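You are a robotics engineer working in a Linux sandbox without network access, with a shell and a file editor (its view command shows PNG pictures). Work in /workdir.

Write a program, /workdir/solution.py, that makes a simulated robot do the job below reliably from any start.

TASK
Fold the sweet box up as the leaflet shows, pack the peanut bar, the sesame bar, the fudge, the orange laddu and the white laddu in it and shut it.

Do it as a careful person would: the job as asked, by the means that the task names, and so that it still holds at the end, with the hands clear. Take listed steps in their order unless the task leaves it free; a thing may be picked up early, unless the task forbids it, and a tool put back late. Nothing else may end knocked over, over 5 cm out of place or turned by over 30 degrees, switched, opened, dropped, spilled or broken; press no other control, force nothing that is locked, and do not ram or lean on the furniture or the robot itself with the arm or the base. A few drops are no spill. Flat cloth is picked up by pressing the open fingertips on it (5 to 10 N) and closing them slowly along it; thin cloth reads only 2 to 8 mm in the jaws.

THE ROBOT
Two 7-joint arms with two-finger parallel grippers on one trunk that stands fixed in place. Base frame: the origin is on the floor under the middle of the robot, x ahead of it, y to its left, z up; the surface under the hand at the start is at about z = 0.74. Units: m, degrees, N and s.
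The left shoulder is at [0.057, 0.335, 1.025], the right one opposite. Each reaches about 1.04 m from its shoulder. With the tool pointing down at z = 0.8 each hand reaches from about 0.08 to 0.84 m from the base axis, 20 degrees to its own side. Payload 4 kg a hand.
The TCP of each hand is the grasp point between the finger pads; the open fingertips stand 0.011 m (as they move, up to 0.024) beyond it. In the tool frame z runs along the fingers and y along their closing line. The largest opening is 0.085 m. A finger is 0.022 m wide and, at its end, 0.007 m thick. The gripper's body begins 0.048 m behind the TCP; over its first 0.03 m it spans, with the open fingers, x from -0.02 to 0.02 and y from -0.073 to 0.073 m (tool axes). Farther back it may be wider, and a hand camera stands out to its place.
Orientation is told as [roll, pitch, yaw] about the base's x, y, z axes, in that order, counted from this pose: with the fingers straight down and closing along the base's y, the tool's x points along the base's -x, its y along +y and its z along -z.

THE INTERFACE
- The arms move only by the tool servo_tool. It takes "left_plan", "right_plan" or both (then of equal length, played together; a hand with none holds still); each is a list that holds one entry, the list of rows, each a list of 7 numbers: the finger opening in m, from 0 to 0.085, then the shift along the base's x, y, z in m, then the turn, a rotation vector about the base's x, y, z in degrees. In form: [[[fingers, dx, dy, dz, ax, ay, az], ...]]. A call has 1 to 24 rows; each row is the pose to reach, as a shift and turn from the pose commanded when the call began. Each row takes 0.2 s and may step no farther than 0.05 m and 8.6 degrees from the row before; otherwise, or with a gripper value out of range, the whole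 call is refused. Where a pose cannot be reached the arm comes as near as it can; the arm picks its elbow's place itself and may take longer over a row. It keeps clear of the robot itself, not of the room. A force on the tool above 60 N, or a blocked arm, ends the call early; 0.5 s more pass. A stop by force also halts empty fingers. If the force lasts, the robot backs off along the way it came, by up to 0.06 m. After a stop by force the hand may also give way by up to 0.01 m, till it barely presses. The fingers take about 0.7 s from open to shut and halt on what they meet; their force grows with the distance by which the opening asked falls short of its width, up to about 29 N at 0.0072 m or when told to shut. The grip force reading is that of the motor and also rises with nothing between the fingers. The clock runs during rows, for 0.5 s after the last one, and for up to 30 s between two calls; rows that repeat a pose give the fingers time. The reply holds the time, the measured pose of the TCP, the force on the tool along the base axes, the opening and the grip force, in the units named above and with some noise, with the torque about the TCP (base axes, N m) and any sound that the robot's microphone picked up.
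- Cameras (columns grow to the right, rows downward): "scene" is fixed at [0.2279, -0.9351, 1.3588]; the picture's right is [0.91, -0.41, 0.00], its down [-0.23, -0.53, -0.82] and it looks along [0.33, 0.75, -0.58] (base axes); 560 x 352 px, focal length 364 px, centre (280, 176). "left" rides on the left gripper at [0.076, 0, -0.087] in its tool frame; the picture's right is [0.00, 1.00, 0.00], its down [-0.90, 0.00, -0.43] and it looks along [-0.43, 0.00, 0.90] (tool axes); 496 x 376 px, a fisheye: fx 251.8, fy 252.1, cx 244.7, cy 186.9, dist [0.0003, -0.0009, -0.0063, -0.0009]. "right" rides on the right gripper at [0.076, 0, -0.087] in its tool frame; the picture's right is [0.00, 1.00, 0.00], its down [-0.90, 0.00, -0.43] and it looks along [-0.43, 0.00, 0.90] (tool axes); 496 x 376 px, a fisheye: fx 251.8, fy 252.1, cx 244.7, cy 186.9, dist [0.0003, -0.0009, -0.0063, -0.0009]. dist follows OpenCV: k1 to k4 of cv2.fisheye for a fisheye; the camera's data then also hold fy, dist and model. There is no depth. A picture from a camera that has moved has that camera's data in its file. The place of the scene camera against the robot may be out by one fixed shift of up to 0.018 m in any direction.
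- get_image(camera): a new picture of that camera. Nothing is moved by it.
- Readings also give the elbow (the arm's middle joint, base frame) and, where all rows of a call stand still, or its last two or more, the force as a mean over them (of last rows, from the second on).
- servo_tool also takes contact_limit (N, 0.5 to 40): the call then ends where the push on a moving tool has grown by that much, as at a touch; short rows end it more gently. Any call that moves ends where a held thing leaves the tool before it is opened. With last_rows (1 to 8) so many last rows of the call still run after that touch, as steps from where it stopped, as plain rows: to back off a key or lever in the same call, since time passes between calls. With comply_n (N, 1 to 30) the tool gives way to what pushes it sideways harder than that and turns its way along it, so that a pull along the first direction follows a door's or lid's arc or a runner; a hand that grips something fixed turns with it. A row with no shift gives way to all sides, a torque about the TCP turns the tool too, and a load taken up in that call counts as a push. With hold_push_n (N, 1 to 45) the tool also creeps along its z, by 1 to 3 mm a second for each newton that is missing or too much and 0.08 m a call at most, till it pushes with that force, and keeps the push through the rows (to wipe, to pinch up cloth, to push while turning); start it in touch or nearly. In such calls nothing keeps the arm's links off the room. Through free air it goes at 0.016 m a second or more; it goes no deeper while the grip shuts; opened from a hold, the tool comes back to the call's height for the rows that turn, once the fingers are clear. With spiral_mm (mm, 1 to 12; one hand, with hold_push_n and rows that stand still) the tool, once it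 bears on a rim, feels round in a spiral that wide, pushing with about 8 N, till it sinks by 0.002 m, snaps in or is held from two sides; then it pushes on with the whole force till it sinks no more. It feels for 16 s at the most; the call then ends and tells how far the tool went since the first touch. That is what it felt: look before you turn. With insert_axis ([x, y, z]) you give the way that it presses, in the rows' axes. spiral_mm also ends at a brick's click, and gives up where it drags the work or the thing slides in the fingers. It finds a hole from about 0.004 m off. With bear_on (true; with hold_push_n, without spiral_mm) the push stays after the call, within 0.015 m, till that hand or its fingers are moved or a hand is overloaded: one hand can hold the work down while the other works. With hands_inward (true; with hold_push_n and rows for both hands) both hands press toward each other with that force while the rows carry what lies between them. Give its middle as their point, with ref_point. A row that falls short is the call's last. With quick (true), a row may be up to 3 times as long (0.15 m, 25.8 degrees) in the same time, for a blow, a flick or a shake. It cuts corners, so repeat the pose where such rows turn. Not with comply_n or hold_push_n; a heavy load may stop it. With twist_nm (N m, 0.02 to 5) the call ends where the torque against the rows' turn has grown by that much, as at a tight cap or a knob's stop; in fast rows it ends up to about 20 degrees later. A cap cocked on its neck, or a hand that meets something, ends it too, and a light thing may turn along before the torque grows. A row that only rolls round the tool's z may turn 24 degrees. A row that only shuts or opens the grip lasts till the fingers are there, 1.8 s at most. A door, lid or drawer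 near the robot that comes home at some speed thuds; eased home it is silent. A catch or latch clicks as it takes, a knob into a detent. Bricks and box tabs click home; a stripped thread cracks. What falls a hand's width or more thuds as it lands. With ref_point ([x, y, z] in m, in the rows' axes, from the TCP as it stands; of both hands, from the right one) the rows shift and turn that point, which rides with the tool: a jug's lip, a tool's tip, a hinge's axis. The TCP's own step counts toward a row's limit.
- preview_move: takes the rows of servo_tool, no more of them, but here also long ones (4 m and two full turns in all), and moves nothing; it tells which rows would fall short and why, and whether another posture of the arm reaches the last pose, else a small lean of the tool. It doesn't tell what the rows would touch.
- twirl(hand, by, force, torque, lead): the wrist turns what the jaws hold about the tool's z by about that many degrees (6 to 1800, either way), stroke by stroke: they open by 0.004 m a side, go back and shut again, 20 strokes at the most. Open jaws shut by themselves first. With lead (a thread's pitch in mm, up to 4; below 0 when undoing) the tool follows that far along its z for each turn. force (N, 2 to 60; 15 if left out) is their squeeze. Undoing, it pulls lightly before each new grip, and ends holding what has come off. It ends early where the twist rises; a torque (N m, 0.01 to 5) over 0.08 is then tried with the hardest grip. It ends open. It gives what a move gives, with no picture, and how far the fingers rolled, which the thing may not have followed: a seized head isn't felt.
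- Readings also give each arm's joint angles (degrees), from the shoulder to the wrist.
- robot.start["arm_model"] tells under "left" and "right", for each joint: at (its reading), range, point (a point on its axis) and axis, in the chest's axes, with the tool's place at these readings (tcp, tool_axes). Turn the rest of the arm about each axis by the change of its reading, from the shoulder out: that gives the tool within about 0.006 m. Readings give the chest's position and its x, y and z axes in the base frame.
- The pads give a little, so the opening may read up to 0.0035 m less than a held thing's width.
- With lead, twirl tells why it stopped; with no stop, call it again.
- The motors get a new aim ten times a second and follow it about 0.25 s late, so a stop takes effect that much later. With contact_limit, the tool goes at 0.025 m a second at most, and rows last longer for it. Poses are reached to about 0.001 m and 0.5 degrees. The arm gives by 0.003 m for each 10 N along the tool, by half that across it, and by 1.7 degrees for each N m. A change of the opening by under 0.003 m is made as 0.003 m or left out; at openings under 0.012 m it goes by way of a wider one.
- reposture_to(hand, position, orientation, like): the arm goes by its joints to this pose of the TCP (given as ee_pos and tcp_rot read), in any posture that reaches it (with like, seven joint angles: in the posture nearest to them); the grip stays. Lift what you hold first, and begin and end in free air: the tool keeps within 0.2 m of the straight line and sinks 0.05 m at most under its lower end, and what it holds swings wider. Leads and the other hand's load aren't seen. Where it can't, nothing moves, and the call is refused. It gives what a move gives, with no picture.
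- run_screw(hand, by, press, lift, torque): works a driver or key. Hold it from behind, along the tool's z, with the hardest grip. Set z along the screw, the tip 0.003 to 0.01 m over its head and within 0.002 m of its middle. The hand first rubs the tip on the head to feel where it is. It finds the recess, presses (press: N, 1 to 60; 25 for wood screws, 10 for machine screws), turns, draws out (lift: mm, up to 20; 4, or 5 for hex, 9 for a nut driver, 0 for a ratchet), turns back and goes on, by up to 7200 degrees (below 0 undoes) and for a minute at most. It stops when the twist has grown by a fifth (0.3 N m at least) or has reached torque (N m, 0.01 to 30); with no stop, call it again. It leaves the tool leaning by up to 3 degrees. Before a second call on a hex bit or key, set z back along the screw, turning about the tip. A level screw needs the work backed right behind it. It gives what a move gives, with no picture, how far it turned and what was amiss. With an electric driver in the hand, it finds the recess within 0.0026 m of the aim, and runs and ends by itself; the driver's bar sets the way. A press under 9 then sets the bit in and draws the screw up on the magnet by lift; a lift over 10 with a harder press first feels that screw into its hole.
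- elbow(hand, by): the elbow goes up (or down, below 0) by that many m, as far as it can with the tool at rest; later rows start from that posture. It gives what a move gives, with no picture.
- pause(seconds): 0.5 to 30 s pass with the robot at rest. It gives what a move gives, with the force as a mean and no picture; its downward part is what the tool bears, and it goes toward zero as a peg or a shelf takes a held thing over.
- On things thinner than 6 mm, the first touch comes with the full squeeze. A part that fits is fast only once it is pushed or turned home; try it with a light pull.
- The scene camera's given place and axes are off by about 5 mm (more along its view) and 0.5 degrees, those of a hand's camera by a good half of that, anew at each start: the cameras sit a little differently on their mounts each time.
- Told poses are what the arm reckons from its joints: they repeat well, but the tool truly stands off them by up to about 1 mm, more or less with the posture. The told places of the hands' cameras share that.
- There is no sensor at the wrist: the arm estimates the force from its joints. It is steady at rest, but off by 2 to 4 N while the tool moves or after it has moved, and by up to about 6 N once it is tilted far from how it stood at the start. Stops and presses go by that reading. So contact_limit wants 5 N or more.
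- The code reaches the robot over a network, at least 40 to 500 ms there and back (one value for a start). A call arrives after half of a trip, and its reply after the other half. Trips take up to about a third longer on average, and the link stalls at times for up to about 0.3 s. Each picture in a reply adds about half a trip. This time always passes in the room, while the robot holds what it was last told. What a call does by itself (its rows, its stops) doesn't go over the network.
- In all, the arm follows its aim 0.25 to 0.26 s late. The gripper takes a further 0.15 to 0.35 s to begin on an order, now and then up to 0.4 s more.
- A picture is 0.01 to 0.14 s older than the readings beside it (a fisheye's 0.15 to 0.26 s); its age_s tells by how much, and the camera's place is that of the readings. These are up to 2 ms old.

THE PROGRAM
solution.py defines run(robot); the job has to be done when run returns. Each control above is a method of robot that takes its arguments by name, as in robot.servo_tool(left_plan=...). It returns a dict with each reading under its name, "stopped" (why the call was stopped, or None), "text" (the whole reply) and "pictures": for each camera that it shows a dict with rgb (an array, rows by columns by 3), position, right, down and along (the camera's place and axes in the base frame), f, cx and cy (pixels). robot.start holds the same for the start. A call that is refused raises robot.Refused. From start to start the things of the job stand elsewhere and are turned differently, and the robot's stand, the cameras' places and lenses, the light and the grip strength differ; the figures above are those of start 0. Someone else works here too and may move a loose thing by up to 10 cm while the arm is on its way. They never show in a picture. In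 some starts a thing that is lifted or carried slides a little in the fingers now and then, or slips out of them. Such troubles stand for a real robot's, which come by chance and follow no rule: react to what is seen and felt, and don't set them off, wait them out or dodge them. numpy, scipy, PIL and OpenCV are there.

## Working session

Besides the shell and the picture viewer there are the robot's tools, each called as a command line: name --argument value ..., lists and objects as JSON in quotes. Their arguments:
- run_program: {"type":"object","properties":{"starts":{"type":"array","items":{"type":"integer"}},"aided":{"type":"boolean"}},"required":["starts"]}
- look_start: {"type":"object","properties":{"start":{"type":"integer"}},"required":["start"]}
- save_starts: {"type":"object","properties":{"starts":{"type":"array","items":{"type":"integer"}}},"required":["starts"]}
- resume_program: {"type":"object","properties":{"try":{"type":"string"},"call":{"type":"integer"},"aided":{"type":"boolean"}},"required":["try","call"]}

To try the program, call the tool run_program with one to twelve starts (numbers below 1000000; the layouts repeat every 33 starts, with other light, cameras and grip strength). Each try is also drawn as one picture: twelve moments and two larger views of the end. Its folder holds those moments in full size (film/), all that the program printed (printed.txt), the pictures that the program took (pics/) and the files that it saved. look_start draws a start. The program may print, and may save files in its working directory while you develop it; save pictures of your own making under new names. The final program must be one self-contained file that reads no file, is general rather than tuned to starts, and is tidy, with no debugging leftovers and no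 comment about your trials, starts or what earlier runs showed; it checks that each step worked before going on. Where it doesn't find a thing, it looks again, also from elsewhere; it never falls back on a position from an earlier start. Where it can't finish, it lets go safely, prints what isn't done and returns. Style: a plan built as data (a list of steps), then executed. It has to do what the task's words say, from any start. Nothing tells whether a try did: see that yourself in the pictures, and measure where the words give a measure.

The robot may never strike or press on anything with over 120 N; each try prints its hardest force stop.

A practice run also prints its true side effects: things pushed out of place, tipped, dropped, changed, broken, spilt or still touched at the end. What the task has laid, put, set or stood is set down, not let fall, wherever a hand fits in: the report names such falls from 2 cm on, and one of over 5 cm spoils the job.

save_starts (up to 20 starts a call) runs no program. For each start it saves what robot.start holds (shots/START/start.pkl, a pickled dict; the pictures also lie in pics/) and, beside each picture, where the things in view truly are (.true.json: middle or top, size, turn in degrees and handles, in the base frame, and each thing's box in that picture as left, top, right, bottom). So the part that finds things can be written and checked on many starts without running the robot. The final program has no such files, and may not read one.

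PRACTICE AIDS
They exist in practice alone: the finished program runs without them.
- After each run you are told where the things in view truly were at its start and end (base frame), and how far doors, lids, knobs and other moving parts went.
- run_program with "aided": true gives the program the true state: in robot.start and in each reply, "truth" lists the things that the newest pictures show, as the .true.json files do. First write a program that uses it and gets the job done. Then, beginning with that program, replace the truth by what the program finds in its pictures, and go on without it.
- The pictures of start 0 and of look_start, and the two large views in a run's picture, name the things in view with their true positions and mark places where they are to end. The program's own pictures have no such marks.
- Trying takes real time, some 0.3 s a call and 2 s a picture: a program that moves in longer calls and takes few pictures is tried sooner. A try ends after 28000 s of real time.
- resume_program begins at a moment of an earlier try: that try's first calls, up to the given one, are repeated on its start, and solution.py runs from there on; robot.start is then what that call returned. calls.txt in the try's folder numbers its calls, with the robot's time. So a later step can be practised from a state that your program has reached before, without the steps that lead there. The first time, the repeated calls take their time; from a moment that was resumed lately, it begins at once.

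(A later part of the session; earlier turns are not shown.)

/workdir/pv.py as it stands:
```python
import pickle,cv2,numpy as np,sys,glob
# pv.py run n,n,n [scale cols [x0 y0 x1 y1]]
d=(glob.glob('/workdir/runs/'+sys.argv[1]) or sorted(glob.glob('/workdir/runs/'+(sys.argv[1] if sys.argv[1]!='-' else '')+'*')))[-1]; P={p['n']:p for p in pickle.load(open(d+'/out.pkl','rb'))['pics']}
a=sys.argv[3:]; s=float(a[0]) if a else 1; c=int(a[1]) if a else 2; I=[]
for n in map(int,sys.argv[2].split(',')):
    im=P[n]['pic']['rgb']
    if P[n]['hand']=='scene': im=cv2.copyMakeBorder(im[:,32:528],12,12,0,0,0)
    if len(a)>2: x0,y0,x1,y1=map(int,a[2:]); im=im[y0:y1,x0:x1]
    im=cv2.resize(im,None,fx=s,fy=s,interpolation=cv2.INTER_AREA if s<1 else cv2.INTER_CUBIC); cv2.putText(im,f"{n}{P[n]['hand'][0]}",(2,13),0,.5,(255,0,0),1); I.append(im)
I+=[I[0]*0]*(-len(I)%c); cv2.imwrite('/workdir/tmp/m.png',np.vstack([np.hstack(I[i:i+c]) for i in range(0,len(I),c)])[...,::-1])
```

```bash
cd /workdir && cat src/b_box.py
```

```text
# ------------------------------------------------------------- the cameras

WOOD = np.array([128.0, 88.0, 70.0], np.float32)
# A camera's errors: shift (3), turn (3), zoom in percent, and how far bright edges spread in pixels.
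CAMERA_DOUBT = np.array([3.0, 3.0, 4.0, 0.4, 0.4, 0.4, 0.6, 0.5])


def sample(image, pixels, outside=0):
    pixels = np.asarray(pixels, np.float32)
    return cv2.remap(image, pixels[..., 0], pixels[..., 1], cv2.INTER_LINEAR, borderValue=outside)


def disc(radius):
    return cv2.getStructuringElement(cv2.MORPH_ELLIPSE, (2 * radius + 1,) * 2)


def grid(xs, ys, z):
    return np.stack(np.broadcast_arrays(xs[:, None], ys[None, :], float(z)), -1)


class View:
    """A picture of a hand's fisheye camera, its colours balanced on the table's wood."""

    def __init__(self, hand, picture, gain, errors):
        self.hand = hand
        self.picture = picture
        self.correct(errors)
        self.rgb = picture["rgb"].astype(np.float32) * gain
        red, green, blue = cv2.split(cv2.GaussianBlur(self.rgb, (0, 0), 0.7))
        self.yellowness = green - blue
        self.card = ((green - blue > 0.33 * green + 8) & (green < 1.1 * red)).astype(np.float32)
        smooth = cv2.morphologyEx(self.yellowness, cv2.MORPH_CLOSE, disc(6))
        seam = (self.yellowness < 0.65 * smooth) * cv2.morphologyEx(self.card, cv2.MORPH_CLOSE, disc(6))
        self.cut = self.card + 8 * cv2.GaussianBlur(seam, (0, 0), 2.5)
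        self.wood = ((red > 1.17 * green) & (red < 1.9 * green) & (blue > 0.62 * green)
                     & (red > 50) & (green < 165)).astype(np.float32)
        black = ((red < 1.3 * blue + 4) & (red < 75)).astype(np.uint8)
        black = cv2.dilate(cv2.morphologyEx(black, cv2.MORPH_OPEN, disc(3)), disc(4))
        self.clear = 1 - black.astype(np.float32)

    def correct(self, errors):
        picture = self.picture
        axes = np.array([picture["right"], picture["down"], picture["along"]])
        self.at = 1000 * np.array(picture["position"]) - TABLE_ORIGIN + errors[:3] @ axes
        self.axes = rotation(errors[3:6]) @ axes
        self.focal = np.array([picture["f"], picture["fy"]]) * (1 + errors[6] / 100)
        self.centre = np.array([picture["cx"], picture["cy"]])
        self.spread = errors[7]

    def distortion(self, angle):
        return np.polyval([*self.picture["dist"][::-1], 1], angle ** 2)

    def project(self, points):
        seen = (points - self.at) @ self.axes.T
        aside = np.hypot(seen[..., 0], seen[..., 1]) + 1e-9
        angle = np.minimum(np.arctan2(aside, seen[..., 2]), 1.5)
        return seen[..., :2] * (angle * self.distortion(angle) / aside)[..., None] * self.focal + self.centre

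    def rays(self, pixels):
        flat = (pixels - self.centre) / self.focal
        radius = np.linalg.norm(flat, axis=1) + 1e-9
        angle = radius
        for _ in range(4):
            angle = radius / self.distortion(np.minimum(angle, 1.5))
        return np.c_[flat * (np.sin(angle) / radius)[:, None], np.cos(angle)] @ self.axes


def colour_gain(hand, pictures):
    """The factors that give the table the same colour in every camera and light."""
    colours = []
    for picture in pictures:
        view = View(hand, picture, np.ones(3, np.float32), np.zeros(8))
        pixels = view.project(grid(sweep(530, 760, 6), sweep(-650, 380, 6), 0))
        colours.append(sample(view.rgb, pixels)[np.linalg.norm(pixels - view.centre, axis=-1) < 220])
    colours = np.concatenate(colours)
    red, green, blue = colours.T
    wood = (red > 1.15 * green) & (red > 60) & (blue > 0.55 * green)
    require(wood.sum() > 100, "the table isn't in view")
    return WOOD / np.median(colours[wood], axis=0)


# ----------------------------------------------------------------- the box

CARD = 3.0
SIDE_X, EAR_Y, WALL_Y = 91.5, 93.3, 96.6
WALL_HEIGHT, LID_LENGTH, FLAP_LENGTH = 51.0, 183.0, 42.0

# A panel of the flat blank hangs on its parent by a crease through `hinge`, and lies toward `out`.
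Panel = namedtuple("Panel", "parent hinge out outline")


def mirrored(outline, sx=-1, sy=1):
    return [(sx * x, sy * y) for x, y in outline]


def symmetric(half):
    return half + mirrored(half)[::-1]


def make_panels():
    side = [(91.5, -93.3), (142.7, -93.3), (142.7, 93.3), (91.5, 93.3)]
    ear = [(94.5, 93.3), (140.5, 93.3), (140.5, 133), (130, 152.5), (94.5, 152.5)]
    wing = [(86.8, -155), (96, -158), (106, -166), (117, -181), (128, -201), (128, -307), (86.8, -323)]
    inner = [(89, 154.3), (86.5, 202.5), (67, 202.5), (64, 205.5), (35, 205.5), (32, 202.5)]
    panels = {
        "floor": (None, (0, 0), (1, 0), symmetric([(91.5, -96.6), (91.5, 96.6)])),
        "front wall": ("floor", (0, 96.6), (0, 1), symmetric([(92.5, 96.6), (92.5, 147.6)])),
        "wall top": ("front wall", (0, 147.6), (0, 1), symmetric([(89, 147.6), (89, 154.3)])),
        "inner wall": ("wall top", (0, 154.3), (0, 1), symmetric(inner)),
        "back wall": ("floor", (0, -96.6), (0, -1), symmetric([(90.5, -96.6), (90.5, -147.5)])),
        "lid": ("back wall", (0, -147.5), (0, -1), symmetric([(86.8, -147.5), (86.8, -330.5)])),
        "flap": ("lid", (0, -330.5), (0, -1), symmetric([(81, -330.5), (69, -372.5)])),
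    }
    for end, sx in (("near", -1), ("far", 1)):
        panels[end + " side"] = ("floor", (sx * 91.5, 0), (sx, 0), mirrored(side, sx))
        panels[end + " front ear"] = (end + " side", (0, 93.3), (0, 1), mirrored(ear, sx))
        panels[end + " back ear"] = (end + " side", (0, -93.3), (0, -1), mirrored(ear, sx, -1))
        panels[end + " wing"] = ("lid", (sx * 86.8, 0), (sx, 0), mirrored(wing, sx))
    return {name: Panel(parent, *(np.array(part, float) for part in parts))
            for name, (parent, *parts) in panels.items()}


PANELS = make_panels()
NAMES = list(PANELS)
CREASES = NAMES[1:]
NOTHING, CUT_EDGE = -1, -2
MAP_CORNER, MAP_SCALE = np.array([-150.0, -380.0]), 3


def make_panel_map():
    """A raster of the flat blank that holds each panel's number."""
    raster = np.full((300 * MAP_SCALE, 592 * MAP_SCALE), NOTHING, np.int16)
    for number, panel in enumerate(PANELS.values()):
        corners = (panel.outline - MAP_CORNER)[:, ::-1] * MAP_SCALE
        cv2.fillPoly(raster, [corners.astype(np.int32)], number)
    return raster


def make_rim():
    """Points along the panels' outlines: panel number, place and outward normal."""
    rim = []
    for number, panel in enumerate(PANELS.values()):
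        sense = np.sign(cv2.contourArea(panel.outline.astype(np.float32), True))
        for a, b in zip(panel.outline, np.roll(panel.outline, -1, 0)):
            length = np.linalg.norm(b - a)
            along = (b - a) / length
            if length > 9:
                rim += [(number, *(a + s * along), *turned(along, -90 * sense)) for s in sweep(4, length - 4, 6)]
    rim = np.array(rim)
    return rim[:, 0].astype(int), rim[:, 1:3], rim[:, 3:5]


PANEL_MAP = make_panel_map()
RIM_PANEL, RIM_POINT, RIM_NORMAL = make_rim()


def family(name):
    """A panel and all that hangs on it."""
    return [name] + [n for child in NAMES if PANELS[child].parent == name for n in family(child)]


class Box:
    """Where the box lies and how far each crease is folded, kept up to date from pictures."""

    def __init__(self, place=(0, 0, 0)):
        self.place = np.array(place, float)
        self.angle = dict.fromkeys(CREASES, 0.0)

    def to_table(self, q):
        yaw = self.place[2]
        return np.r_[turned(q[:2], yaw) + self.place[:2], q[2], q[3] + yaw, turned(q[4:6], yaw), q[6]]

    def from_table(self, q):
        yaw = self.place[2]
        return np.r_[self.local(q[:2]), q[2], q[3] - yaw, turned(q[4:6], -yaw), q[6]]

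    def local(self, points):
        return turned(points - self.place[:2], -self.place[2])

    def frames(self):
        """For each panel, the turn and shift that take the flat blank to the table frame."""
        turns, shifts = [rotation((0, 0, self.place[2]))], [np.r_[self.place[:2], 0]]
        for name in CREASES:
            parent, hinge, out, _ = PANELS[name]
            number = NAMES.index(parent)
            fold = rotation(np.array([out[1], -out[0], 0]) * self.angle[name])
            pivot = np.array([*hinge, CARD / 2])
            turns.append(turns[number] @ fold)
            shifts.append(turns[number] @ (pivot - fold @ pivot) + shifts[number])
        return np.array(turns), np.array(shifts)

    def folded(self, numbers, points):
        turns, shifts = self.frames()
        return np.einsum("nij,nj->ni", turns[numbers], points) + shifts[numbers]

    def corners(self, name):
        outline = PANELS[name].outline
        return self.folded([NAMES.index(name)] * len(outline), np.c_[outline, np.full(len(outline), CARD)])

    def cast(self, view, rays, names=NAMES):
        """What each ray meets first (a panel's number, CUT_EDGE or NOTHING), and how far off."""
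        met, depth = np.full(len(rays), NOTHING), np.full(len(rays), np.inf)
        turns, shifts = self.frames()
        for number in map(NAMES.index, names):
            eye, ways = (view.at - shifts[number]) @ turns[number], rays @ turns[number]
            near = CARD if eye[2] > CARD / 2 else 0
            for level, what in ((near, number), (CARD - near, CUT_EDGE)):
                far = (level - eye[2]) / (ways[:, 2] + 1e-12)
                cell = (eye[:2] + far[:, None] * ways[:, :2] - MAP_CORNER) * MAP_SCALE
                cell = np.clip(cell, 0, np.array(PANEL_MAP.shape) - 1).astype(int)
                hit = (PANEL_MAP[cell[:, 0], cell[:, 1]] == number) & (far > 0) & (far < depth)
                met[hit], depth[hit] = what, far[hit]
        return met, depth

    def search(self, views):
        """Finds the box roughly, anywhere on the table, by its footprint."""
        cell = 6
        xs, ys = np.arange(0, 1250, cell), np.arange(-950, 750, cell)
        votes, count = 0, 0
        for view in views:
            pixels = view.project(grid(xs, ys, CARD))
            clear = sample(view.clear, pixels)
            votes, count = votes + clear * (2 * sample(view.card, pixels) - 1), count + clear
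        evidence = (votes / np.maximum(count, 1)).astype(np.float32)
        half, found = 390 // cell, []
        for yaw in range(-180, 180, 3):
            self.place = np.array([0.0, 0.0, yaw])
            shape = np.zeros((2 * half + 1,) * 2, np.float32)
            for name in NAMES:
                cv2.fillPoly(shape, [np.int32(np.round(self.corners(name)[:, 1::-1] / cell + half))], 1)
            scores = cv2.matchTemplate(evidence + 0.4 * np.abs(evidence), shape, cv2.TM_CCORR)
            _, score, _, (column, row) = cv2.minMaxLoc(scores)
            found.append((score, xs[row + half], ys[column + half], yaw))
        self.place = np.array(max(found)[1:], float)

    def scan(self, views, name, low, high):
        """Sets one crease to the angle at which the box looks most like the pictures."""
        moving, angles = family(name), sweep(low, high, 3)
        swept = []
        for self.angle[name] in angles[::3]:
            swept += [self.corners(n) for n in moving]
        scores = np.zeros(len(angles))
        for view in views:
            area = np.zeros(view.clear.shape, np.uint8)
            cv2.fillConvexPoly(area, cv2.convexHull(np.int32(view.project(np.concatenate(swept)))), 1)
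            rows, columns = np.nonzero(cv2.dilate(area, disc(6)) * view.clear)
            every = len(rows) // 6000 + 1
            rows, columns = rows[::every], columns[::every]
            rays, votes = view.rays(np.c_[columns, rows]), 2 * view.card[rows, columns] - 1
            rest, rest_depth = self.cast(view, rays, [n for n in NAMES if n not in moving])
            for k, self.angle[name] in enumerate(angles):
                met, depth = self.cast(view, rays, moving)
                met = np.where(depth < rest_depth, met, rest)
                scores[k] += every * (votes[met >= 0].sum() + view.cut[rows, columns][met == CUT_EDGE].sum())
        self.angle[name] = angles[np.argmax(scores)]

    def match_edges(self, view, reach):
        """Pairs the rim points in sight with yellow edges at most `reach` off; also counts the former."""
        turns, shifts = self.frames()
        above = np.einsum("ni,ni->n", view.at - shifts, turns[:, :, 2]) > CARD / 2
        flat = np.c_[RIM_POINT, CARD * above[RIM_PANEL]]
        points = self.folded(RIM_PANEL, flat)
        pixels = view.project(points)
        along, outward = (view.project(self.folded(RIM_PANEL, flat + np.c_[way, np.zeros(len(way))])) - pixels
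                          for way in (turned(RIM_NORMAL, 90), RIM_NORMAL))
        normals = turned(along, 90) / (np.linalg.norm(along, axis=1, keepdims=True) + 1e-9)
        normals *= np.sign(np.sum(normals * outward, axis=1, keepdims=True))
        keep = sample(view.clear, pixels[None])[0] > 0.99
        for offset in (-3, 1.5, 3.5):
            met, _ = self.cast(view, view.rays(pixels + offset * normals))
            keep &= met == RIM_PANEL if offset < 0 else met < 0
        keep[0] |= not keep.any()
        numbers, flat, pixels, normals = RIM_PANEL[keep], flat[keep], pixels[keep], normals[keep]
        scale = view.focal[0] / np.linalg.norm(points[keep] - view.at, axis=1)
        limit = np.clip(reach * scale, 2, 60)[:, None]
        offsets = np.arange(-int(limit.max()) - 4, int(limit.max()) + 5)
        lines = pixels[:, None] + offsets[None, :, None] * normals[:, None]
        profile, card = sample(view.yellowness, lines), sample(view.card, lines)
        inner, outer = np.roll(profile, 3, 1), np.roll(profile, -3, 1)
        drop = np.roll(profile, 1, 1) - np.roll(profile, -1, 1)
        before, after = np.roll(drop, 1, 1), np.roll(drop, -1, 1)
        edge = ((drop >= before) & (drop > after) & (drop > 0.2 * inner) & (outer < 0.55 * inner)
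                & (np.roll(card, 3, 1) > 0.5) & (sample(view.clear, lines) > 0.99) & (np.abs(offsets) <= limit))
        best = np.arange(len(edge)), np.argmin(np.where(edge, np.abs(offsets), 999), axis=1)
        fine = (after - before)[best] / (2 * np.maximum((2 * drop - before - after)[best], 1e-6))
        seen = pixels + (offsets[best[1]] + fine)[:, None] * normals
        return [part[edge[best]] for part in (numbers, flat, seen, normals, scale)], len(numbers)

    def fit(self, views, reaches_mm, doubt, errors=None):
        """Fits the place, the creases in `doubt` and, if given, the cameras' errors to the edges seen.

        Returns how many rim points lie on an edge, and their share of those in sight.
        """
        hands = list(errors or ())
        prior = np.r_[self.place, [self.angle[name] for name in doubt], np.zeros(8 * len(hands))]
        spread = np.r_[30, 30, 10, list(doubt.values()), np.tile(CAMERA_DOUBT, len(hands))]

        def misses(x):
            values = prior + x * spread
            self.place = values[:3]
            self.angle.update(zip(doubt, values[3:]))
            if errors:
                errors.update(zip(hands, values[3 + len(doubt):].reshape(-1, 8)))
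                for view in views:
                    view.correct(errors[view.hand])
            turns, shifts = self.frames()
            parts = []
            for view, (numbers, flat, seen, normals, scale) in zip(views, matches):
                pixels = view.project(np.einsum("nij,nj->ni", turns[numbers], flat) + shifts[numbers])
                parts.append((np.sum((pixels - seen) * normals, axis=1) + view.spread) / np.hypot(0.4, 0.4 * scale))
            return np.concatenate(parts)

        def costs(x, slack):
            miss = misses(x) / slack
            return np.r_[np.sign(miss) * np.sqrt(np.log1p(miss ** 2)), 2 * x]

        x = np.zeros(len(prior))
        for reach in reaches_mm:
            matches, counts = zip(*(self.match_edges(view, reach) for view in views))
            x = least_squares(costs, x, args=(max(1, reach / 2),), max_nfev=6, ftol=1e-3).x
            good = np.sum(np.abs(misses(x)) < 2.5)
        return good, good / sum(counts)
```

```bash
cd /workdir && cat src/c_sweets.py && cat src/dev.py && cat mk.py
```

```text
# -------------------------------------------------------------- the sweets

# A sweet's place is (x, y, yaw); its width lies along the yaw. `slot` is its place in the box.
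Sweet = namedtuple("Sweet", "shape width length height colour slot")
SWEETS = {
    "peanut bar": Sweet("bar", 40, 90, 20, (220, 151, 99), (30, -36, 0)),
    "sesame bar": Sweet("bar", 40, 90, 20, (245, 212, 167), (-30, -36, 0)),
    "fudge": Sweet("square", 44, 44, 22, (170, 198, 105), (0, 48, 0)),
    "orange laddu": Sweet("ball", 41, 41, 33, (243, 157, 58), (-54, 43, 90)),
    "white laddu": Sweet("ball", 41, 41, 33, (242, 218, 200), (54, 43, 90)),
}
SYMMETRY = {"bar": 180, "square": 90, "ball": 15}
LABEL, LETTERING, STRIPE, CUP = (225, 220, 215), (185, 175, 168), (200, 75, 70), (60, 30, 25)
SWEET_LEVEL, BLUR = 20.0, 2.2
LEAST_LIKENESS, TINT_SPREAD = 0.76, 0.06

# The jaws are asked for so much less than a sweet's width, in turn, until they bear on it. Fudge dents easily.
SQUEEZES = {"bar": (1.2, 1.3, 1.4, 1.6, 2.0), "square": (1.0, 1.0, 1.1, 1.2, 1.3), "ball": (1.4, 1.6, 1.9, 2.3, 2.8)}

Grasp = namedtuple("Grasp", "pick put goal")


def rectangle(width, length):
    return np.array([(1, 1), (-1, 1), (-1, -1), (1, -1)]) * (width / 2, length / 2)


def circle(radius):
    return radius * heading(np.arange(0, 360, 15)).T


def placed(outline, place):
    return turned(outline, place[2]) + place[:2]


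def footprint(name, place):
    sweet = SWEETS[name]
    outline = circle(sweet.width / 2) if sweet.shape == "ball" else rectangle(sweet.width, sweet.length)
    return placed(outline, place)


def top_points(name, place):
    """Points all over the sweet's top."""
    rim = footprint(name, place)
    rim = np.concatenate([np.linspace(a, b, int(np.linalg.norm(b - a) / 5) + 1, endpoint=False)
                          for a, b in zip(rim, np.roll(rim, -1, 0))])
    points = np.concatenate([place[:2] + (rim - place[:2]) * share for share in (1, 0.75, 0.5, 0.25)])
    return np.c_[points, np.full(len(points), SWEETS[name].height)]


def layers(sweet):
    """The sweet as a stack of flat shapes: height, outline and colour."""
    colour = np.array(sweet.colour, float)
    if sweet.shape == "ball":
        cup = [(z, circle(15 + z / 3), CUP) for z in sweep(0, 16, 2)]
        return cup + [(18 + 15 * sin(a), circle(19 * cos(a)), colour * (0.75 + 0.25 * sin(a)))
                      for a in sweep(0, 80, 10)]
    parts = [(rectangle(sweet.width, sweet.length), colour)]
    if sweet.shape == "bar":
        parts.append((rectangle(sweet.width, 38), np.array(LABEL)))
    stack = [(z, outline, 0.75 * tint) for z in sweep(0, sweet.height, 2) for outline, tint in parts]
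    if sweet.shape == "bar":
        parts += [(rectangle(sweet.width, 4) + (0, y), STRIPE) for y in (-17, 17)]
        parts.append((rectangle(33, 15), LETTERING))
    else:
        parts.append((circle(14), 0.75 * colour + 0.25 * np.array(LABEL)))
    return stack + [(sweet.height, outline, tint) for outline, tint in parts]


def likeness(top_view, cell, sweet, yaw, eye, ground):
    """How well each spot of a view from above matches the sweet as it looks from `eye`."""
    half = int((np.hypot(sweet.width, sweet.length) / 2 + 16) / cell)
    paint = np.full((2 * half + 1, 2 * half + 1, 4), (*ground, 0), np.uint8)
    for z, outline, colour in layers(sweet):
        seen = eye[:2] + (turned(outline, yaw) - eye[:2]) * (eye[2] - SWEET_LEVEL) / (eye[2] - z)
        corners = np.int32(16 * (seen[:, ::-1] / cell + half))
        cv2.fillConvexPoly(paint, corners, (*map(float, colour), 1), shift=4)
    mask = cv2.dilate(paint[..., 3], disc(round(7 / cell))).astype(np.float32)
    mask /= mask.sum()
    pattern = cv2.GaussianBlur(paint[..., :3].astype(np.float32), (0, 0), BLUR / cell)
    pattern -= np.einsum("ij,ijk->k", mask, pattern)
    power = np.einsum("ij,ijk->", mask, pattern ** 2)
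    shared = sum(cv2.filter2D(top_view[..., k], -1, pattern[..., k] * mask) for k in range(3))
    variance = cv2.filter2D((top_view ** 2).sum(2), -1, mask) - (cv2.filter2D(top_view, -1, mask) ** 2).sum(2)
    return shared / np.sqrt(power * np.maximum(variance, 0.35 * power))


def from_above(view, xs, ys, cell):
    """The view laid out flat, and the colour of the ground; wide stretches of plain card are given that colour."""
    pixels = view.project(grid(xs, ys, SWEET_LEVEL))
    flat, wood, card = sample(view.rgb, pixels), sample(view.wood, pixels) > 0.5, sample(view.card, pixels) > 0.5
    ground = np.median(np.vstack([flat[wood if 2.5 * wood.sum() > card.sum() else card], WOOD]), axis=0).clip(0, 255)
    if card.any():
        hue = cv2.GaussianBlur(flat[..., 1] / (flat[..., 0] + 1), (0, 0), 1 / cell)
        plain = (card & (np.abs(hue - np.median(hue[card])) < 0.04)).astype(np.uint8)
        _, patches = cv2.connectedComponents(cv2.morphologyEx(plain, cv2.MORPH_OPEN, disc(round(3 / cell))))
        wide = (patches > 0) & (np.bincount(patches.ravel())[patches] * cell ** 2 > 2000)
        flat[cv2.dilate(wide.astype(np.uint8), disc(round(2 / cell))) > 0] = ground
    return cv2.GaussianBlur(flat, (0, 0), BLUR / cell), ground


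def best_matches(view, sweet, centre, radius, cell, yaws, eye, count=1):
    """The places within `radius` of `centre` that look most like the sweet, with their likeness."""
    steps = np.arange(-radius - 66, radius + 66 + cell, cell)
    xs, ys = centre[0] + steps, centre[1] + steps
    top_view, ground = from_above(view, xs, ys, cell)
    scores = np.array([likeness(top_view, cell, sweet, yaw, eye, ground) for yaw in yaws])
    inside = np.abs(steps) <= radius
    best, matches = scores.max(0) * np.outer(inside, inside), []
    for _ in range(count):
        row, column = np.unravel_index(np.argmax(best), best.shape)
        yaw = yaws[np.argmax(scores[:, row, column])]
        matches.append((best[row, column], np.array([xs[row], ys[column], yaw])))
        best[np.hypot(xs[:, None] - xs[row], ys - ys[column]) < 30] = 0
    return matches


def tint_error(view, sweet, place):
    """How far the colour seen at both ends of a sweet's top is from its own."""
    ends = [(x, side * (sweet.length / 2 - inward)) for x in (-6, 0, 6) for side in (-1, 1) for inward in (6, 9, 12)]
    points = np.c_[placed(ends, place), np.full(len(ends), SWEET_LEVEL)]
    colour = np.median(sample(view.rgb, view.project(points)[None])[0], axis=0) + 1
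    return np.linalg.norm(colour / colour.sum() - np.divide(sweet.colour, sum(sweet.colour)))


def sightings(view, name, centre, radius):
    """Likely places of one sweet in one picture, as (likeness, name, place)."""
    sweet = SWEETS[name]
    ball = sweet.shape == "ball"
    yaws = [0] if ball else np.arange(0, SYMMETRY[sweet.shape], 12)
    found = []
    for rough, place in best_matches(view, sweet, centre, radius, 3, yaws, np.array([0, 0, 1e4]), 3):
        if rough > 0.35:
            yaws = [0] if ball else place[2] + sweep(-12, 12, 2)
            score, place = best_matches(view, sweet, place, 14, 1, yaws, view.at - (*place[:2], 0))[0]
            found.append((score - 2 * max(tint_error(view, sweet, place) - TINT_SPREAD, 0), name, place))
    return found


def sort_out(found):
    """Shares the places out among the sweets so that their likenesses add up to the most."""

    def apart(a, b):
        return np.linalg.norm((a[2] - b[2])[:2]) > 36

    choices = {name: [] for name in SWEETS}
    for seen in sorted(found, key=lambda seen: -seen[0]):
        if seen[0] > LEAST_LIKENESS and all(apart(seen, better) for better in choices[seen[1]]):
            choices[seen[1]].append(seen)
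    sets = (list(filter(None, picks)) for picks in itertools.product(*(own[:3] + [None] for own in choices.values())))
    best = max((picks for picks in sets if all(itertools.starmap(apart, itertools.combinations(picks, 2)))),
               key=lambda picks: sum(seen[0] for seen in picks))
    return {name: place for _, name, place in best}




# ======================= development harness (not part of the final file)
import pickle,base64,zlib,sys,time,traceback
TN={'front wall':'front wall','wall top':'wall top','inner wall':'inner wall','back wall':'back wall','lid':'lid','flap':'lid flap'}
for e_,t_ in (('near','right'),('far','left')): TN.update({e_+' side':t_+' side',e_+' front ear':t_+' front ear',e_+' back ear':t_+' back ear',e_+' wing':t_+' lid wing'})
def ab(n): return {'far wing':'fwi','near wing':'nwi'}.get(n) or ''.join(w[0] for w in n.split())
def trueplace(T):
    K={'front wall':(0,96.6),'back wall':(0,-96.6),'left side':(91.5,0),'right side':(-91.5,0)}; A=[];B=[]
    for t in T:
        if t['name']=='sweet box': A.append((0,0)); B.append(t['centre'][:2])
        elif t['name'][10:] in K: A.append(K[t['name'][10:]]); B.append(t['pivot'][:2])
    if len(A)<2: return None
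    a=np.array(A)@[1,1j]; b=np.array(B)@[1,1j]*1000; r=np.sum((b-b.mean())*np.conj(a-a.mean())); r/=abs(r); o=b.mean()-r*a.mean()
    return np.array([o.real,o.imag,np.degrees(np.angle(r))])
class Spy:
    def __init__(s,robot): s.r=robot; s.start=robot.start; s.Refused=robot.Refused; s.n=0; s.tp=np.zeros(3); s.A={}; np.set_printoptions(suppress=True); s.log=open('log.txt','w'); s.jl=open('joints.txt','w'); s.pics=[]; s.last=robot.start; s.job=None
    def p(s,*a): print(*a,file=s.log,flush=True)
    def servo_tool(s,**k):
        r=s.last=s.r.servo_tool(**k); s.n+=1; j=s.job; j.arms.reading=r
        f=sys._getframe(1)
        while f.f_code.co_name in ('move','go','travel','over'): f=f.f_back
        print(s.n,f.f_code.co_name,*[f"{h[0]} {np.round(r[h+'_joint angles']).astype(int).tolist()} {np.round(j.arms.measured(h)[:6]).astype(int).tolist()}" for h in HANDS if h+'_plan' in k],file=s.jl,flush=True)
        o=f"  {s.n} {f.f_code.co_name}:{f.f_lineno-f.f_code.co_firstlineno} t{r['t']:.0f}"
        for h in HANDS:
            if h+'_plan' in k: q=j.tip(h); o+=f" {h[0].upper()}{q[0]:.0f},{q[1]:.0f},{q[2]:.0f}"+(f" w{q[6]:.1f} g{j.arms.grip_force(h):.0f}" if (j.arms.grip_force(h)>1 and q[6]>.3 and f.f_code.co_name!='carry') or f.f_code.co_name=='close_on' else '')
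            F=j.felt(h)
            if np.abs(F).max()>2.5: o+=f" f{h[0]}("+' '.join(f'{x:.0f}' for x in F)+')'
            J=np.array(r[h+'_joint angles']); lim=np.abs(J-(0,0,0,73.5,0,0,0))>np.array([175,126,175,71.5,175,117,175])-4
            if h+'_plan' in k and (lim.any() or J[5]<8): s.p(f'!J {s.n}',h,*J.round().astype(int))
        A={t['name'][10:]:t['now'] for t in r.get('truth') or [] if 'now' in t}
        for n in CREASES:
            if abs(A.get(TN[n],s.A.get(n,0))-s.A.get(n,0))>2.5: s.A[n]=A[TN[n]]; o+=f" *{ab(n)}{s.A[n]:.0f}"
        tp=trueplace(r.get('truth') or [])
        if tp is not None and np.any(np.abs(tp-s.tp)>(2.5,2.5,1.5)): o+=' *box'+','.join(f'{x:.0f}' for x in tp-j.box.place); s.tp=tp
        s.p(o)
        for l in r['text'].split('\n'):
            if not l.startswith(('t:','left_','right_','chest','stops so')) and 'joints allow' not in l: s.p(f'!! {s.n}',l[:170])
        return r
    def reposture_to(s,**k):
        r=s.last=s.r.reposture_to(**k); s.n+=1; s.p('!! reposture',r[k['hand']+'_joint angles'],r['stopped']); return r
    def get_image(s,camera):
        r=s.last=s.r.get_image(camera=camera); s.n+=1; j=s.job
        s.pics.append(dict(n=s.n,hand=camera,pic=r['pictures'][camera],truth=r.get('truth'),place=j.box.place.copy(),angle=dict(j.box.angle),step=s.step)); return r
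def run(robot):
    spy=Spy(robot); job=spy.job=Job(spy); first=0; states={}
    HOLDS=[None,LEFT_ON_FLOOR,RIGHT_ON_FLOOR,LEFT_ON_LID,LEFT_IN_TRAY]
    if STATE:
        S=pickle.loads(zlib.decompress(base64.b64decode(STATE))); spy.n=S.pop('n'); w=S.pop('what'); first=[p.what for p in PLAN].index(w)
        job.box.place=S.pop('place'); job.box.angle=S.pop('angle'); job.arms.aim=S.pop('aim'); job.arms.clicks=S.pop('clicks'); job.holding=HOLDS[S.pop('hold')]; job.__dict__.update(S)
    fit=Box.fit
    def logfit(b,views,reach,doubt,errors=None):
        r=fit(b,views,reach,doubt,errors)
        if reach[-1]<=3:
            T=spy.last.get('truth') or []; tp=trueplace(T); A={t['name'][10:]:t['now'] for t in T if 'now' in t}
            o=f" V{spy.n} {r[0]} {r[1]:.2f} at {b.place.round(1)}"+(f" err {(b.place-tp).round(1)}" if tp is not None else '')
            for n in CREASES:
                a=b.angle[n]; t=A.get(TN[n])
                if n not in ("wall top","inner wall") and (abs(a-shown.get(n,0))>5 or (t is not None and abs(a-t)>5)): o+=f" {ab(n)}={a:.0f}"+(f"/{t:.0f}" if t is not None else ''); shown[n]=a
            spy.p(re.sub(' +',' ',o))
            if errors: spy.p(' V cal',*[e.round(1).tolist() for e in errors.values()])
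        return r
    rows0=Arms.rows
    def rows(a,paths,step):
        R=rows0(a,paths,step)
        if sys._getframe(1).f_code.co_name=='move':
            g=min(gap_between(**{**a.aim,**r}) for r in R)
            if g<0: spy.p(f'!G {spy.n+1} gap {g:.0f}')
        return R
    Arms.rows=rows
    shown={}; Box.fit=logfit
    so=sort_out
    def logsort(found):
        P=so(found); T={t['name']:t for t in spy.last.get('truth') or []}; o=f' S{spy.n}'
        for sc,n,p in found:
            if P.get(n) is p and sc<1: o+=f" {n.split()[0]} {sc:.2f} "+(f"e{(p[:2]-np.array(T[n]['centre'][:2])*1000).round().tolist()}" if n in T else str(p.round().tolist()))
        spy.p(o.replace('.0,',',').replace('.0]',']')); return P
    globals()['sort_out']=logsort
    si=sightings
    def logsight(view,name,c,r):
        S=si(view,name,c,r)
        if r<20: spy.p(f' A{spy.n}',*[f'{sc:.2f} {(p-c)[:2].round()}' for sc,_,p in S[:1]])
        return S
    globals()['sightings']=logsight
    globals()['print']=lambda *a,**k:(__builtins__['print'] if isinstance(__builtins__,dict) else __builtins__.print)(*(a if k else ('XX',spy.n)+a),**(k or dict(file=spy.log,flush=True)))
    lg=job.let_go
    def let_go(): spy.get_image('scene'); return lg() if ATTEMPTS>1 else None
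    job.let_go=let_go
    try:
        for i,step in list(enumerate(PLAN))[first:]:
            S={k:v for k,v in job.__dict__.items() if k not in ('robot','arms','box','holding','let_go')}
            S.update(n=spy.n,what=step.what,place=job.box.place,angle=job.box.angle,aim=job.arms.aim,clicks=job.arms.clicks,hold=[h is job.holding for h in HOLDS].index(True))
            states[i]=pickle.dumps(S); spy.step=i
            spy.p(f"== {i} {step.what} (call {spy.n}, t {job.arms.reading['t']:.0f})"+(f" edge {job.table_edge} work {job.work_place}" if i==2 else ''))
            if i==STOP: HOOK(job,spy); break
            if not carry_out(job,step): spy.p('XX FAILED'); break
        else: spy.p(f"== DONE t {job.arms.reading['t']:.0f}")
    except Exception: spy.p('XX',traceback.format_exc()[-900:])
    finally:
        pickle.dump(states,open('states.pkl','wb')); pickle.dump(dict(pics=spy.pics,gain=job.gain,errors=job.errors),open('out.pkl','wb'))
def HOOK(job,spy): pass
def TR(job,spy,tag=''):
    T=spy.last.get('truth') or []; tp=trueplace(T); A={t['name'][10:]:t['now'] for t in T if 'now' in t}
    spy.p(' T',tag,(tp-job.box.place).round(1) if tp is not None else '',*[f"{ab(n)}={A[TN[n]]:.0f}" for n in CREASES if abs(A.get(TN[n],0))>0.9]); return {n:A[TN[n]] for n in CREASES if TN[n] in A},tp
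#!/usr/bin/env python3
# mk.py final | mk.py [stop=N] [att=N] [res=RUN:STEP] [hook=file]
import sys,glob,pickle,base64,zlib,py_compile
s=''.join(open(f).read() for f in sorted(glob.glob('/workdir/src/?_*.py')))
open('/workdir/core.py','w').write(s)
if sys.argv[1:]!=['final']:
    o=dict(a.split('=') for a in sys.argv[1:]); st=''
    if 'res' in o:
        r,i=o['res'].split(':'); d=glob.glob(f'/workdir/runs/{r}')[0]; b=pickle.load(open(d+'/states.pkl','rb'))[int(i)]
        st=base64.b64encode(zlib.compress(b)).decode(); print('resume',d.split('/')[-1],'call',pickle.loads(b)['n'])
    s+=open('/workdir/src/dev.py').read()+f"STOP={o.get('stop',99)}\nSTATE={st!r}\n"+(f"ATTEMPTS={o['att']}\n" if 'att' in o else '')+(open(o['hook']).read() if 'hook' in o else '')
open('/workdir/solution.py','w').write(s); py_compile.compile('/workdir/solution.py',doraise=True)
```

resume_program --try "062_start2" --call 195 --aided true

```text
start 2: the program ran to its end; ended at 766 s after 109 calls; force stops 1, the hardest at 60 N; side effects: none; picture: runs/063_start2/film.png
truly, at the start (base frame, m): sweet box middle [0.699, 0.042, 0.741], turned 146.0 degrees; peanut bar middle [0.701, 0.398, 0.75], turned 28.0 degrees; sweet box inside top [0.698, 0.04, 0.743], turned 146.0 degrees; sesame bar middle [0.572, 0.317, 0.75], turned 32.0 degrees; fudge middle [0.706, 0.286, 0.751], turned 118.0 degrees; orange laddu middle [0.493, -0.027, 0.756], turned 18.0 degrees; white laddu middle [0.469, 0.102, 0.756], turned 9.0 degrees; sweet box lid middle [0.565, -0.157, 0.741], turned to 0.0 degrees (shut 90.0, open 0.0); sweet box right lid wing middle [0.475, -0.1, 0.741], turned to 0.0 degrees (shut 90.0, open 0.0); sweet box lid flap middle [0.502, -0.25,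 0.741], turned to 0.0 degrees (shut 90.0, open 0.0); sweet box back wall middle [0.631, -0.06, 0.741], turned to -0.0 degrees (shut 90.0, open 0.0); sweet box right back ear middle [0.534, 0.006, 0.741], turned to 0.0 degrees (shut 90.0, open 0.0); sweet box left lid wing middle [0.652, -0.219, 0.741], turned to 0.0 degrees (shut 90.0, open 0.0); sweet box left back ear middle [0.728, -0.125, 0.741], turned to 0.0 degrees (shut 90.0, open 0.0); sweet box right front ear middle [0.671, 0.209, 0.741], turned to -0.0 degrees (shut 90.0, open 0.0); sweet box right side middle [0.602, 0.107, 0.741], turned to 0.0 degrees (shut 90.0, open 0.0)
truly, at the end (base frame, m): sweet box middle [0.5, -0.187, 0.742], turned -180.0 degrees; peanut bar middle [0.701, 0.398, 0.75], turned 28.0 degrees; sweet box inside top [0.5, -0.189, 0.743], turned -180.0 degrees; sesame bar middle [0.572, 0.317, 0.75], turned 32.0 degrees; fudge middle [0.706, 0.286, 0.751], turned 118.0 degrees; orange laddu middle [0.504, 0.165, 0.756], turned 28.0 degrees; white laddu middle [0.469, 0.102, 0.756], turned 9.0 degrees; sweet box wall top middle [0.499, -0.094, 0.793], turned to 82.7 degrees (shut 90.0, open 0.0); sweet box right front ear middle [0.436, -0.094, 0.768], turned to 89.6 degrees (shut 90.0, open 0.0); sweet box right back ear middle [0.437, -0.281, 0.768], turned to 90.2 degrees (shut 90.0, open 0.0); sweet box front wall middle [0.499, -0.09, 0.767], turned to 89.5 degrees (shut 90.0, open 0.0); sweet box inner wall middle [0.499, -0.097, 0.768], turned to 96.4 degrees (shut 90.0, open 0.0); sweet box right lid wing middle [0.414, -0.431, 0.762], turned to 86.9 degrees (shut 90.0, open 0.0); sweet box back wall middle [0.501, -0.309, 0.741], turned to -0.0 degrees (shut 90.0, open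 0.0); sweet box right side middle [0.408, -0.188, 0.767], turned to 88.8 degrees (shut 90.0, open 0.0); sweet box lid middle [0.502, -0.426, 0.741], turned to -0.0 degrees (shut 90.0, open 0.0)
truly, parts that move: sweet box lid turns from 90 (shut) to 0 (open) degrees: 0 at the start, 0 to 0 on the way, -0 at the end; sweet box right lid wing turns from 90 (shut) to 0 (open) degrees: 0 at the start, 0 to 166.2 on the way, 86.9 at the end; sweet box lid flap turns from 90 (shut) to 0 (open) degrees: 0 at the start, 0 to 0.3 on the way, 0.3 at the end; sweet box back wall turns from 90 (shut) to 0 (open) degrees: -0 at the start, -2.5 to 0.3 on the way, -0 at the end; sweet box right back ear turns from 90 (shut) to 0 (open) degrees: 0 at the start, -78.9 to 172 on the way, 90.2 at the end; sweet box left lid wing turns from 90 (shut) to 0 (open) degrees: 0 at the start, 0 to 0.3 on the way, 0.2 at the end; sweet box left back ear turns from 90 (shut) to 0 (open) degrees: 0 at the start, -77.3 to 172 on the way, 90 at the end; sweet box right front ear turns from 90 (shut) to 0 (open) degrees: -0 at the start, -78.9 to 132.4 on the way, 89.6 at the end
```

```bash
cd /workdir && ./lg 1 | cut -c1-170 | head -130
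```

```text
03/11:09
## 063_start2
== 14 crease the far wing (call 195, t 391)
196 hold:4 fl(3 -2 17) R100,-270,89 *ns89 *nbe90 *nwi87 *fs89 *fbe90 *box0,0,0
199 HOOK:5 fl(0 1 19) R100,-269,89
200 HOOK:5 fl(0 1 19) R100,-269,89
201 HOOK:5 fl(0 1 19) R100,-269,89
202 HOOK:5 fl(0 1 19) R100,-269,89
203 HOOK:5 fl(0 1 19) R100,-269,89
204 HOOK:5 fl(0 1 19) R100,-269,89
205 HOOK:5 fl(0 1 19) R100,-269,89
206 HOOK:5 fl(0 1 19) R100,-269,89
208 let_go:5 L-9,-141,64 R100,-269,159 *wt83
209 find_box:6 L-62,132,169 R-74,-167,168 fr(3 1 1) *fw90 *iw96 *nfe90
V211 365 0.90 at [ 495.3 -189.1 2. ] err [0.4 0.2 0.2] fw=91/90 ns=90/89 nfe=85/90 nbe=93/90 nwi=86/87 fs=90 ffe=84/90 fbe=90
213 hold:8 L12,-183,9 fl(-4 6 16) *box1,-3,0
216 HOOK:5 fl(-1 2 19) R99,-269,90
217 HOOK:5 fl(-1 2 19) R99,-269,90
218 HOOK:5 fl(-1 2 19) R99,-269,90
219 HOOK:5 fl(-1 2 19) R99,-269,90
220 HOOK:5 fl(-1 2 19) R99,-269,90
221 HOOK:5 fl(-1 2 19) R99,-269,90
222 HOOK:5 fl(-1 2 19) R99,-269,90
223 HOOK:5 fl(-1 2 19) R99,-269,90
226 find_box:6 L-63,132,169 R-73,-168,169 fr(3 0 2) *ffe90
V228 369 0.92 at [ 497.2 -192. 2. ] err [ 0.6 0.2 -0. ]
233 HOOK:5 fl(-3 4 20) R100,-270,89
234 HOOK:5 fl(-3 4 20) R100,-270,89
235 HOOK:5 fl(-3 4 20) R100,-270,89
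236 HOOK:5 fl(-3 4 20) R100,-270,89 *box1,-3,0
237 HOOK:5 fl(-3 4 20) R100,-270,89
238 HOOK:5 fl(-3 3 20) R100,-270,89
239 HOOK:5 fl(-3 3 20) R100,-270,89
240 HOOK:5 fl(-3 3 20) R100,-270,89
V245 367 0.91 at [ 499.4 -194.4 2.1] err [0.6 0.1 0.2]
247 hold:8 L12,-183,9 fl(-3 6 16) *box1,-2,0
250 HOOK:5 fl(-2 3 19) R99,-270,90
251 HOOK:5 fl(-2 3 19) R99,-270,90
252 HOOK:5 fl(-2 3 19) R99,-270,90
253 HOOK:5 fl(-2 3 19) R99,-270,90
254 HOOK:5 fl(-2 3 18) R99,-270,90
255 HOOK:5 fl(-2 3 18) R99,-270,90
256 HOOK:5 fl(-2 3 19) R99,-270,90
257 HOOK:5 fl(-2 3 19) R99,-270,90
V262 360 0.90 at [ 501.4 -196.1 2.2] err [ 0.3 0.2 -0.1] ffe=81/90
264 hold:8 L12,-183,9 fl(-3 4 15) *box1,-3,0
267 HOOK:5 fl(-1 2 17) R99,-270,89
268 HOOK:5 fl(-1 2 17) R99,-270,89
269 HOOK:5 fl(-1 2 17) R99,-270,89
270 HOOK:5 fl(-1 2 17) R99,-270,89
271 HOOK:5 fl(-1 2 17) R99,-270,89
272 HOOK:5 fl(-1 2 17) R99,-270,89
273 HOOK:5 fl(-1 2 17) R99,-270,89
274 HOOK:5 fl(-1 2 17) R99,-270,89
V279 365 0.91 at [ 503.1 -199.2 2.2] err [0.5 0.2 0.1]
V282 303 0.88 at [ 503.5 -198.6 2.1] err [ 0.9 0.8 -0. ]
283 draw_near:6 L0,94,24 w9.6 g19 fr(1 2 3)
284 draw_near:11 L0,93,24 w9.6 g19 fr(1 2 3) *box0,-1,0
V287 300 0.88 at [ 498. -184.9 0.3] err [ 0.6 0.7 -0. ]
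289 hold:8 L12,-183,9 fl(-3 5 16) *box0,-3,0
292 HOOK:5 fl(-2 3 20) R99,-270,89
293 HOOK:5 fl(-2 3 20) R99,-270,89
294 HOOK:5 fl(-2 3 20) R99,-270,89
295 HOOK:5 fl(-2 3 20) R99,-270,89
296 HOOK:5 fl(-2 3 20) R99,-270,89
297 HOOK:5 fl(-2 2 20) R99,-270,89
298 HOOK:5 fl(-2 2 20) R99,-270,89
299 HOOK:5 fl(-2 2 20) R99,-270,89
V304 369 0.92 at [ 500.4 -186.9 0.5] err [ 0.5 0.4 -0. ]
```

```bash
cd /workdir && ./lg 062_start2 195 235 -v | cut -c1-190 | head -70; ./lg 060_start2 180 200 -v | cut -c1-190 | head -40
```

```text
03/11:09
## 062_start2
!! reposture [-28.1, 34.3, -65.4, 84.8, 31.2, 81.0, 141.9] None
!! 37 stopped in row 7 (right hand): the force on the tool passed its limit at 60 N (the readings are from after the stop); the commanded pose is now the measured one
XX 37 lay the blank straight: a move was stopped: stopped in row 7 (right hand): the force on the tool passed its limit at 60 N (the readings are from after the stop); the commanded pose is 
!! 144 stopped in row 10 (left hand): the held thing left the tool; the commanded pose is now the measured one
!! 150 heard: click, click
XX 216 crease the far wing: the box isn't where it was
XX 233 crease the far wing: the box isn't held down
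XX FAILED
03/11:09
## 060_start2
!! reposture [-28.0, 34.4, -65.3, 84.6, 31.2, 81.1, 141.9] None
!G 53 gap 8
XX 55 fold the near side up: the box isn't where it was
!J 89 left [ 53.  47.  -8. 106.  20.  -6.  16.]
!J 91 left [ 34.  52. -30.  98.  23.  10.  20.]
!J 92 left [ 36.  50. -28.  99.  23.   8.  19.]
!J 138 right [ -7.  34. -19. 132. -64.   9. -36.]
!G 152 gap 7
!! 158 heard: click, click
!J 189 left [ 45.  57. -11.  81.  23.   6. -11.]
!J 190 left [ 45.  58. -10.  81.  23.   5. -11.]
!J 191 left [ 46.  58. -10.  82.  23.   3. -12.]
!J 192 left [ 46.  58. -10.  82.  23.   2. -12.]
!J 195 right [-74.  61. -42. 133. -51.   3.  16.]
XX 198 crease the near wing: the box isn't where it was
!J 200 left [ 43.  47. -12.  90.  22.   5. -11.]
!J 215 left [ 46.  56. -10.  79.  11.   8.   1.]
!J 216 left [ 46.  58. -10.  79.  11.   6.   1.]
!J 217 left [ 46.  59. -10.  79.  11.   6.   1.]
!J 218 left [ 46.  59. -10.  78.  11.   6.   1.]
XX 218 crease the near wing: the box isn't held down
!J 220 left [ 44.  48. -12.  87.  11.   8.   1.]
XX FAILED
```

```bash
cd /workdir && cat lg; ./lg 062_start2 195 235 | cut -c1-190 | head -70; sed -n '/^20[5-9] /p;/^21[0-9] /p' runs/062_start2/joints.txt; sed -n 205,218p runs/062_start2/calls.txt | cut -c1-150
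```

```text
#!/usr/bin/env python3
# lg N [from-step [to-step]] : logs of last N runs; quiet lines dropped unless -v ; -q only steps/troubles
import sys,glob,re,os
a=[x for x in sys.argv[1:] if x[0]!='-']; v='-v' in sys.argv; q='-q' in sys.argv
R=sorted(glob.glob('/workdir/runs/*')); ds=(R[-int(a[0]):] if int(a[0])<=12 else glob.glob('/workdir/runs/%03d_*'%int(a[0]))) if a[0].isdigit() else glob.glob('/workdir/runs/'+a[0])
lo=int(a[1]) if len(a)>1 else 0; hi=int(a[2]) if len(a)>2 else 99
os.system('date +%d/%H:%M')
for d in ds:
    print('##',d.split('/')[-1]); st=0
    for l in open(d+'/log.txt'):
        l=l.rstrip()
        m=re.match(r'== (\d+)',l)
        if m: st=int(m[1])
        if not lo<=st<=hi and not l.startswith(('XX','!')): continue
        if q and not l.startswith(('XX','!','== DONE')): continue
        if q and 'click' in l: continue
        if not v and re.match(r'  \d+ ',l) and not re.search(r'\*| w\d|[( ]-?([5-9]|\d\d)[ )]',l[l.find(' t'):]): continue
        if not v and re.match(r'  \d+ hold',l) and '*' not in l: continue
        print((f'[{st}]' if q else '')+re.sub(r'-0\b(?!\.)','0',re.sub(r' t\d+ ',' ',l)).strip())
03/11:09
## 062_start2
!! reposture [-28.1, 34.3, -65.4, 84.8, 31.2, 81.0, 141.9] None
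!! 37 stopped in row 7 (right hand): the force on the tool passed its limit at 60 N (the readings are from after the stop); the commanded pose is now the measured one
XX 37 lay the blank straight: a move was stopped: stopped in row 7 (right hand): the force on the tool passed its limit at 60 N (the readings are from after the stop); the commanded pose is 
!! 144 stopped in row 10 (left hand): the held thing left the tool; the commanded pose is now the measured one
!! 150 heard: click, click
XX 216 crease the far wing: the box isn't where it was
XX 233 crease the far wing: the box isn't held down
XX FAILED
207 hold l [49, 65, -16, 61, 27, 21, -14] [509, -365, 18, 120, -18, 31] r [2, 49, 24, 77, -20, 62, -64] [597, -441, 72, -270, 4, 0]
208 hold l [50, 66, -15, 61, 27, 19, -14] [511, -367, 9, 120, -18, 31]
209 hold l [50, 66, -14, 62, 27, 17, -15] [511, -367, 9, 120, -19, 32]
210 hold l [50, 66, -14, 62, 27, 17, -15] [511, -367, 9, 120, -18, 32]
213 fold_up r [1, 59, 24, 70, -19, 66, -66] [595, -444, 10, -270, 11, 0]
214 fold_up r [0, 47, 22, 90, -22, 47, -59] [570, -443, 20, -270, 0, 0]
218 let_go l [49, 54, -14, 73, 26, 17, -16] [491, -338, 88, 120, -19, 33] r [2, 41, 24, 88, -19, 55, -62] [571, -441, 91, -270, 0, 0]
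219 find_box l [76, 29, 18, 96, 20, 46, -74] [400, -83, 191, 180, -26, 0] r [-19, 2, -7, 140, -21, 15, 32] [398, -374, 168, -180, -25, 0]
205 413.4 s get_image
206 414.0 s get_image
207 417.3 s servo_tool
208 419.0 s servo_tool
209 420.3 s servo_tool
210 421.4 s servo_tool
211 421.8 s get_image
212 422.4 s get_image
213 424.6 s servo_tool
214 427.1 s servo_tool
215 428.0 s get_image
216 428.7 s get_image
217 430.3 s get_image
218 433.2 s servo_tool
```

```bash
cd /workdir && ./lg 062_start2 14 14 -v | cut -c1-190 | sed -n 6,50p; python3 pv.py 062_start2 211,212,215,216 1 2; ls runs/062_start2/pics | grep scene
```

```text
!! 144 stopped in row 10 (left hand): the held thing left the tool; the commanded pose is now the measured one
!! 150 heard: click, click
== 14 crease the far wing (call 195, t 390)
196 prise:14 L-89,-258,80 R100,-258,85 *box-3,3,0
V198 200 0.84 at [ 495.6 -184.9 1.7] err [ 2.1 -0. -0. ]
199 prise:16 L-89,-258,20 w2.8 g26 *nwi82
200 prise:20 L-93,-259,9 w2.8 g26 R100,-258,85 *box-2,0,0
201 prise:21 R81,-257,11
202 prise:22 L-93,-259,16 w3.2 g26 fl(-10 1 -1) R72,-258,10 w85.0 g2 fr(10 2 4) *nwi88 *fwi46 *box-5,0,0
203 prise:23 L-89,-258,20 w2.8 g26 R97,-258,72 *nwi83 *fwi21 *box-1,1,0
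204 prise:25 L-89,-258,80 R97,-258,72 *box0,1,0
V206 201 0.81 at [ 498.8 -184.2 0.1] err [ 1.6 -0.1 0.2] fwi=21/21
207 hold:7 L10,-181,18 R97,-257,72
208 hold:8 L12,-183,9 fl(-5 6 15)
209 hold:16 L12,-182,9 fl(-1 2 18)
210 hold:16 L12,-183,9 fl(-1 2 18)
V212 207 0.74 at [ 499.5 -186.5 0.3] err [ 1.1 -0.1 0. ] nwi=77/83
213 fold_up:12 fl(-2 2 19) R93,-258,10
214 fold_up:13 fl(-4 4 20) R69,-257,20 w36.8 g2 fr(4 0 -4) *fwi84
V216 33 0.15 at [ 479.4 -208.2 1.3] err [58.2 -2.2 -9.8] nwi=77/83 fwi=81/50
V216 42 0.19 at [ 464.5 -206. 4. ] err [43.3 -0. -7.1] nwi=77/83 fwi=74/50
XX 216 crease the far wing: the box isn't where it was
218 let_go:5 L17,-134,88 R90,-242,91 *fwi42 *box-43,0,7
219 find_box:6 L-56,127,191 R-79,-163,168 fr(2 3 1)
V221 81 0.19 at [ 459.7 -201.1 3.9] err [38.7 4.9 -6.8] ns=24 nfe=96/90 nbe=39/90 nwi=63/83 fs=96 ffe=81/90 fbe=96 fwi=67
V221 264 0.62 at [ 428.1 -205. 11.1] err [7.1 1. 0.3] ns=82 nfe=84/90 nbe=90/90 nwi=68/83 ffe=87/90 fbe=90
222 draw_near:2 L1,86,97 fr(3 2 0)
V224 173 0.53 at [ 427.1 -204. 10.9] err [6.1 2. 0.2] ns=83/89 nfe=84/90 nwi=70/83 fs=97/89
V224 181 0.56 at [ 426.3 -204.3 10.9] err [5.3 1.7 0.2] ns=84/89 nfe=84/90 nwi=72/83 fs=96/89 fwi=60
225 draw_near:6 L2,86,47 w10.0 g10 fr(3 2 0) *box-4,-9,0
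226 draw_near:11 L3,86,47 w9.6 g9 *box-4,-7,0
227 draw_near:12 L4,86,113
V229 256 0.76 at [ 495.5 -191.1 0.3] err [2.7 0.5 0.2] nfe=84/90 nwi=76/83
230 hold:7 L13,-188,41 R99,-256,72
231 hold:8 L13,-188,16
232 hold:16 L14,-190,15
233 hold:16 L14,-193,14
XX 233 crease the far wing: the box isn't held down
235 let_go:5 L-4,-163,91 R105,-255,142
XX FAILED
000_scene.json
000_scene.png
050_scene.json
050_scene.png
254_scene.json
254_scene.png
272_scene.json
272_scene.png
```

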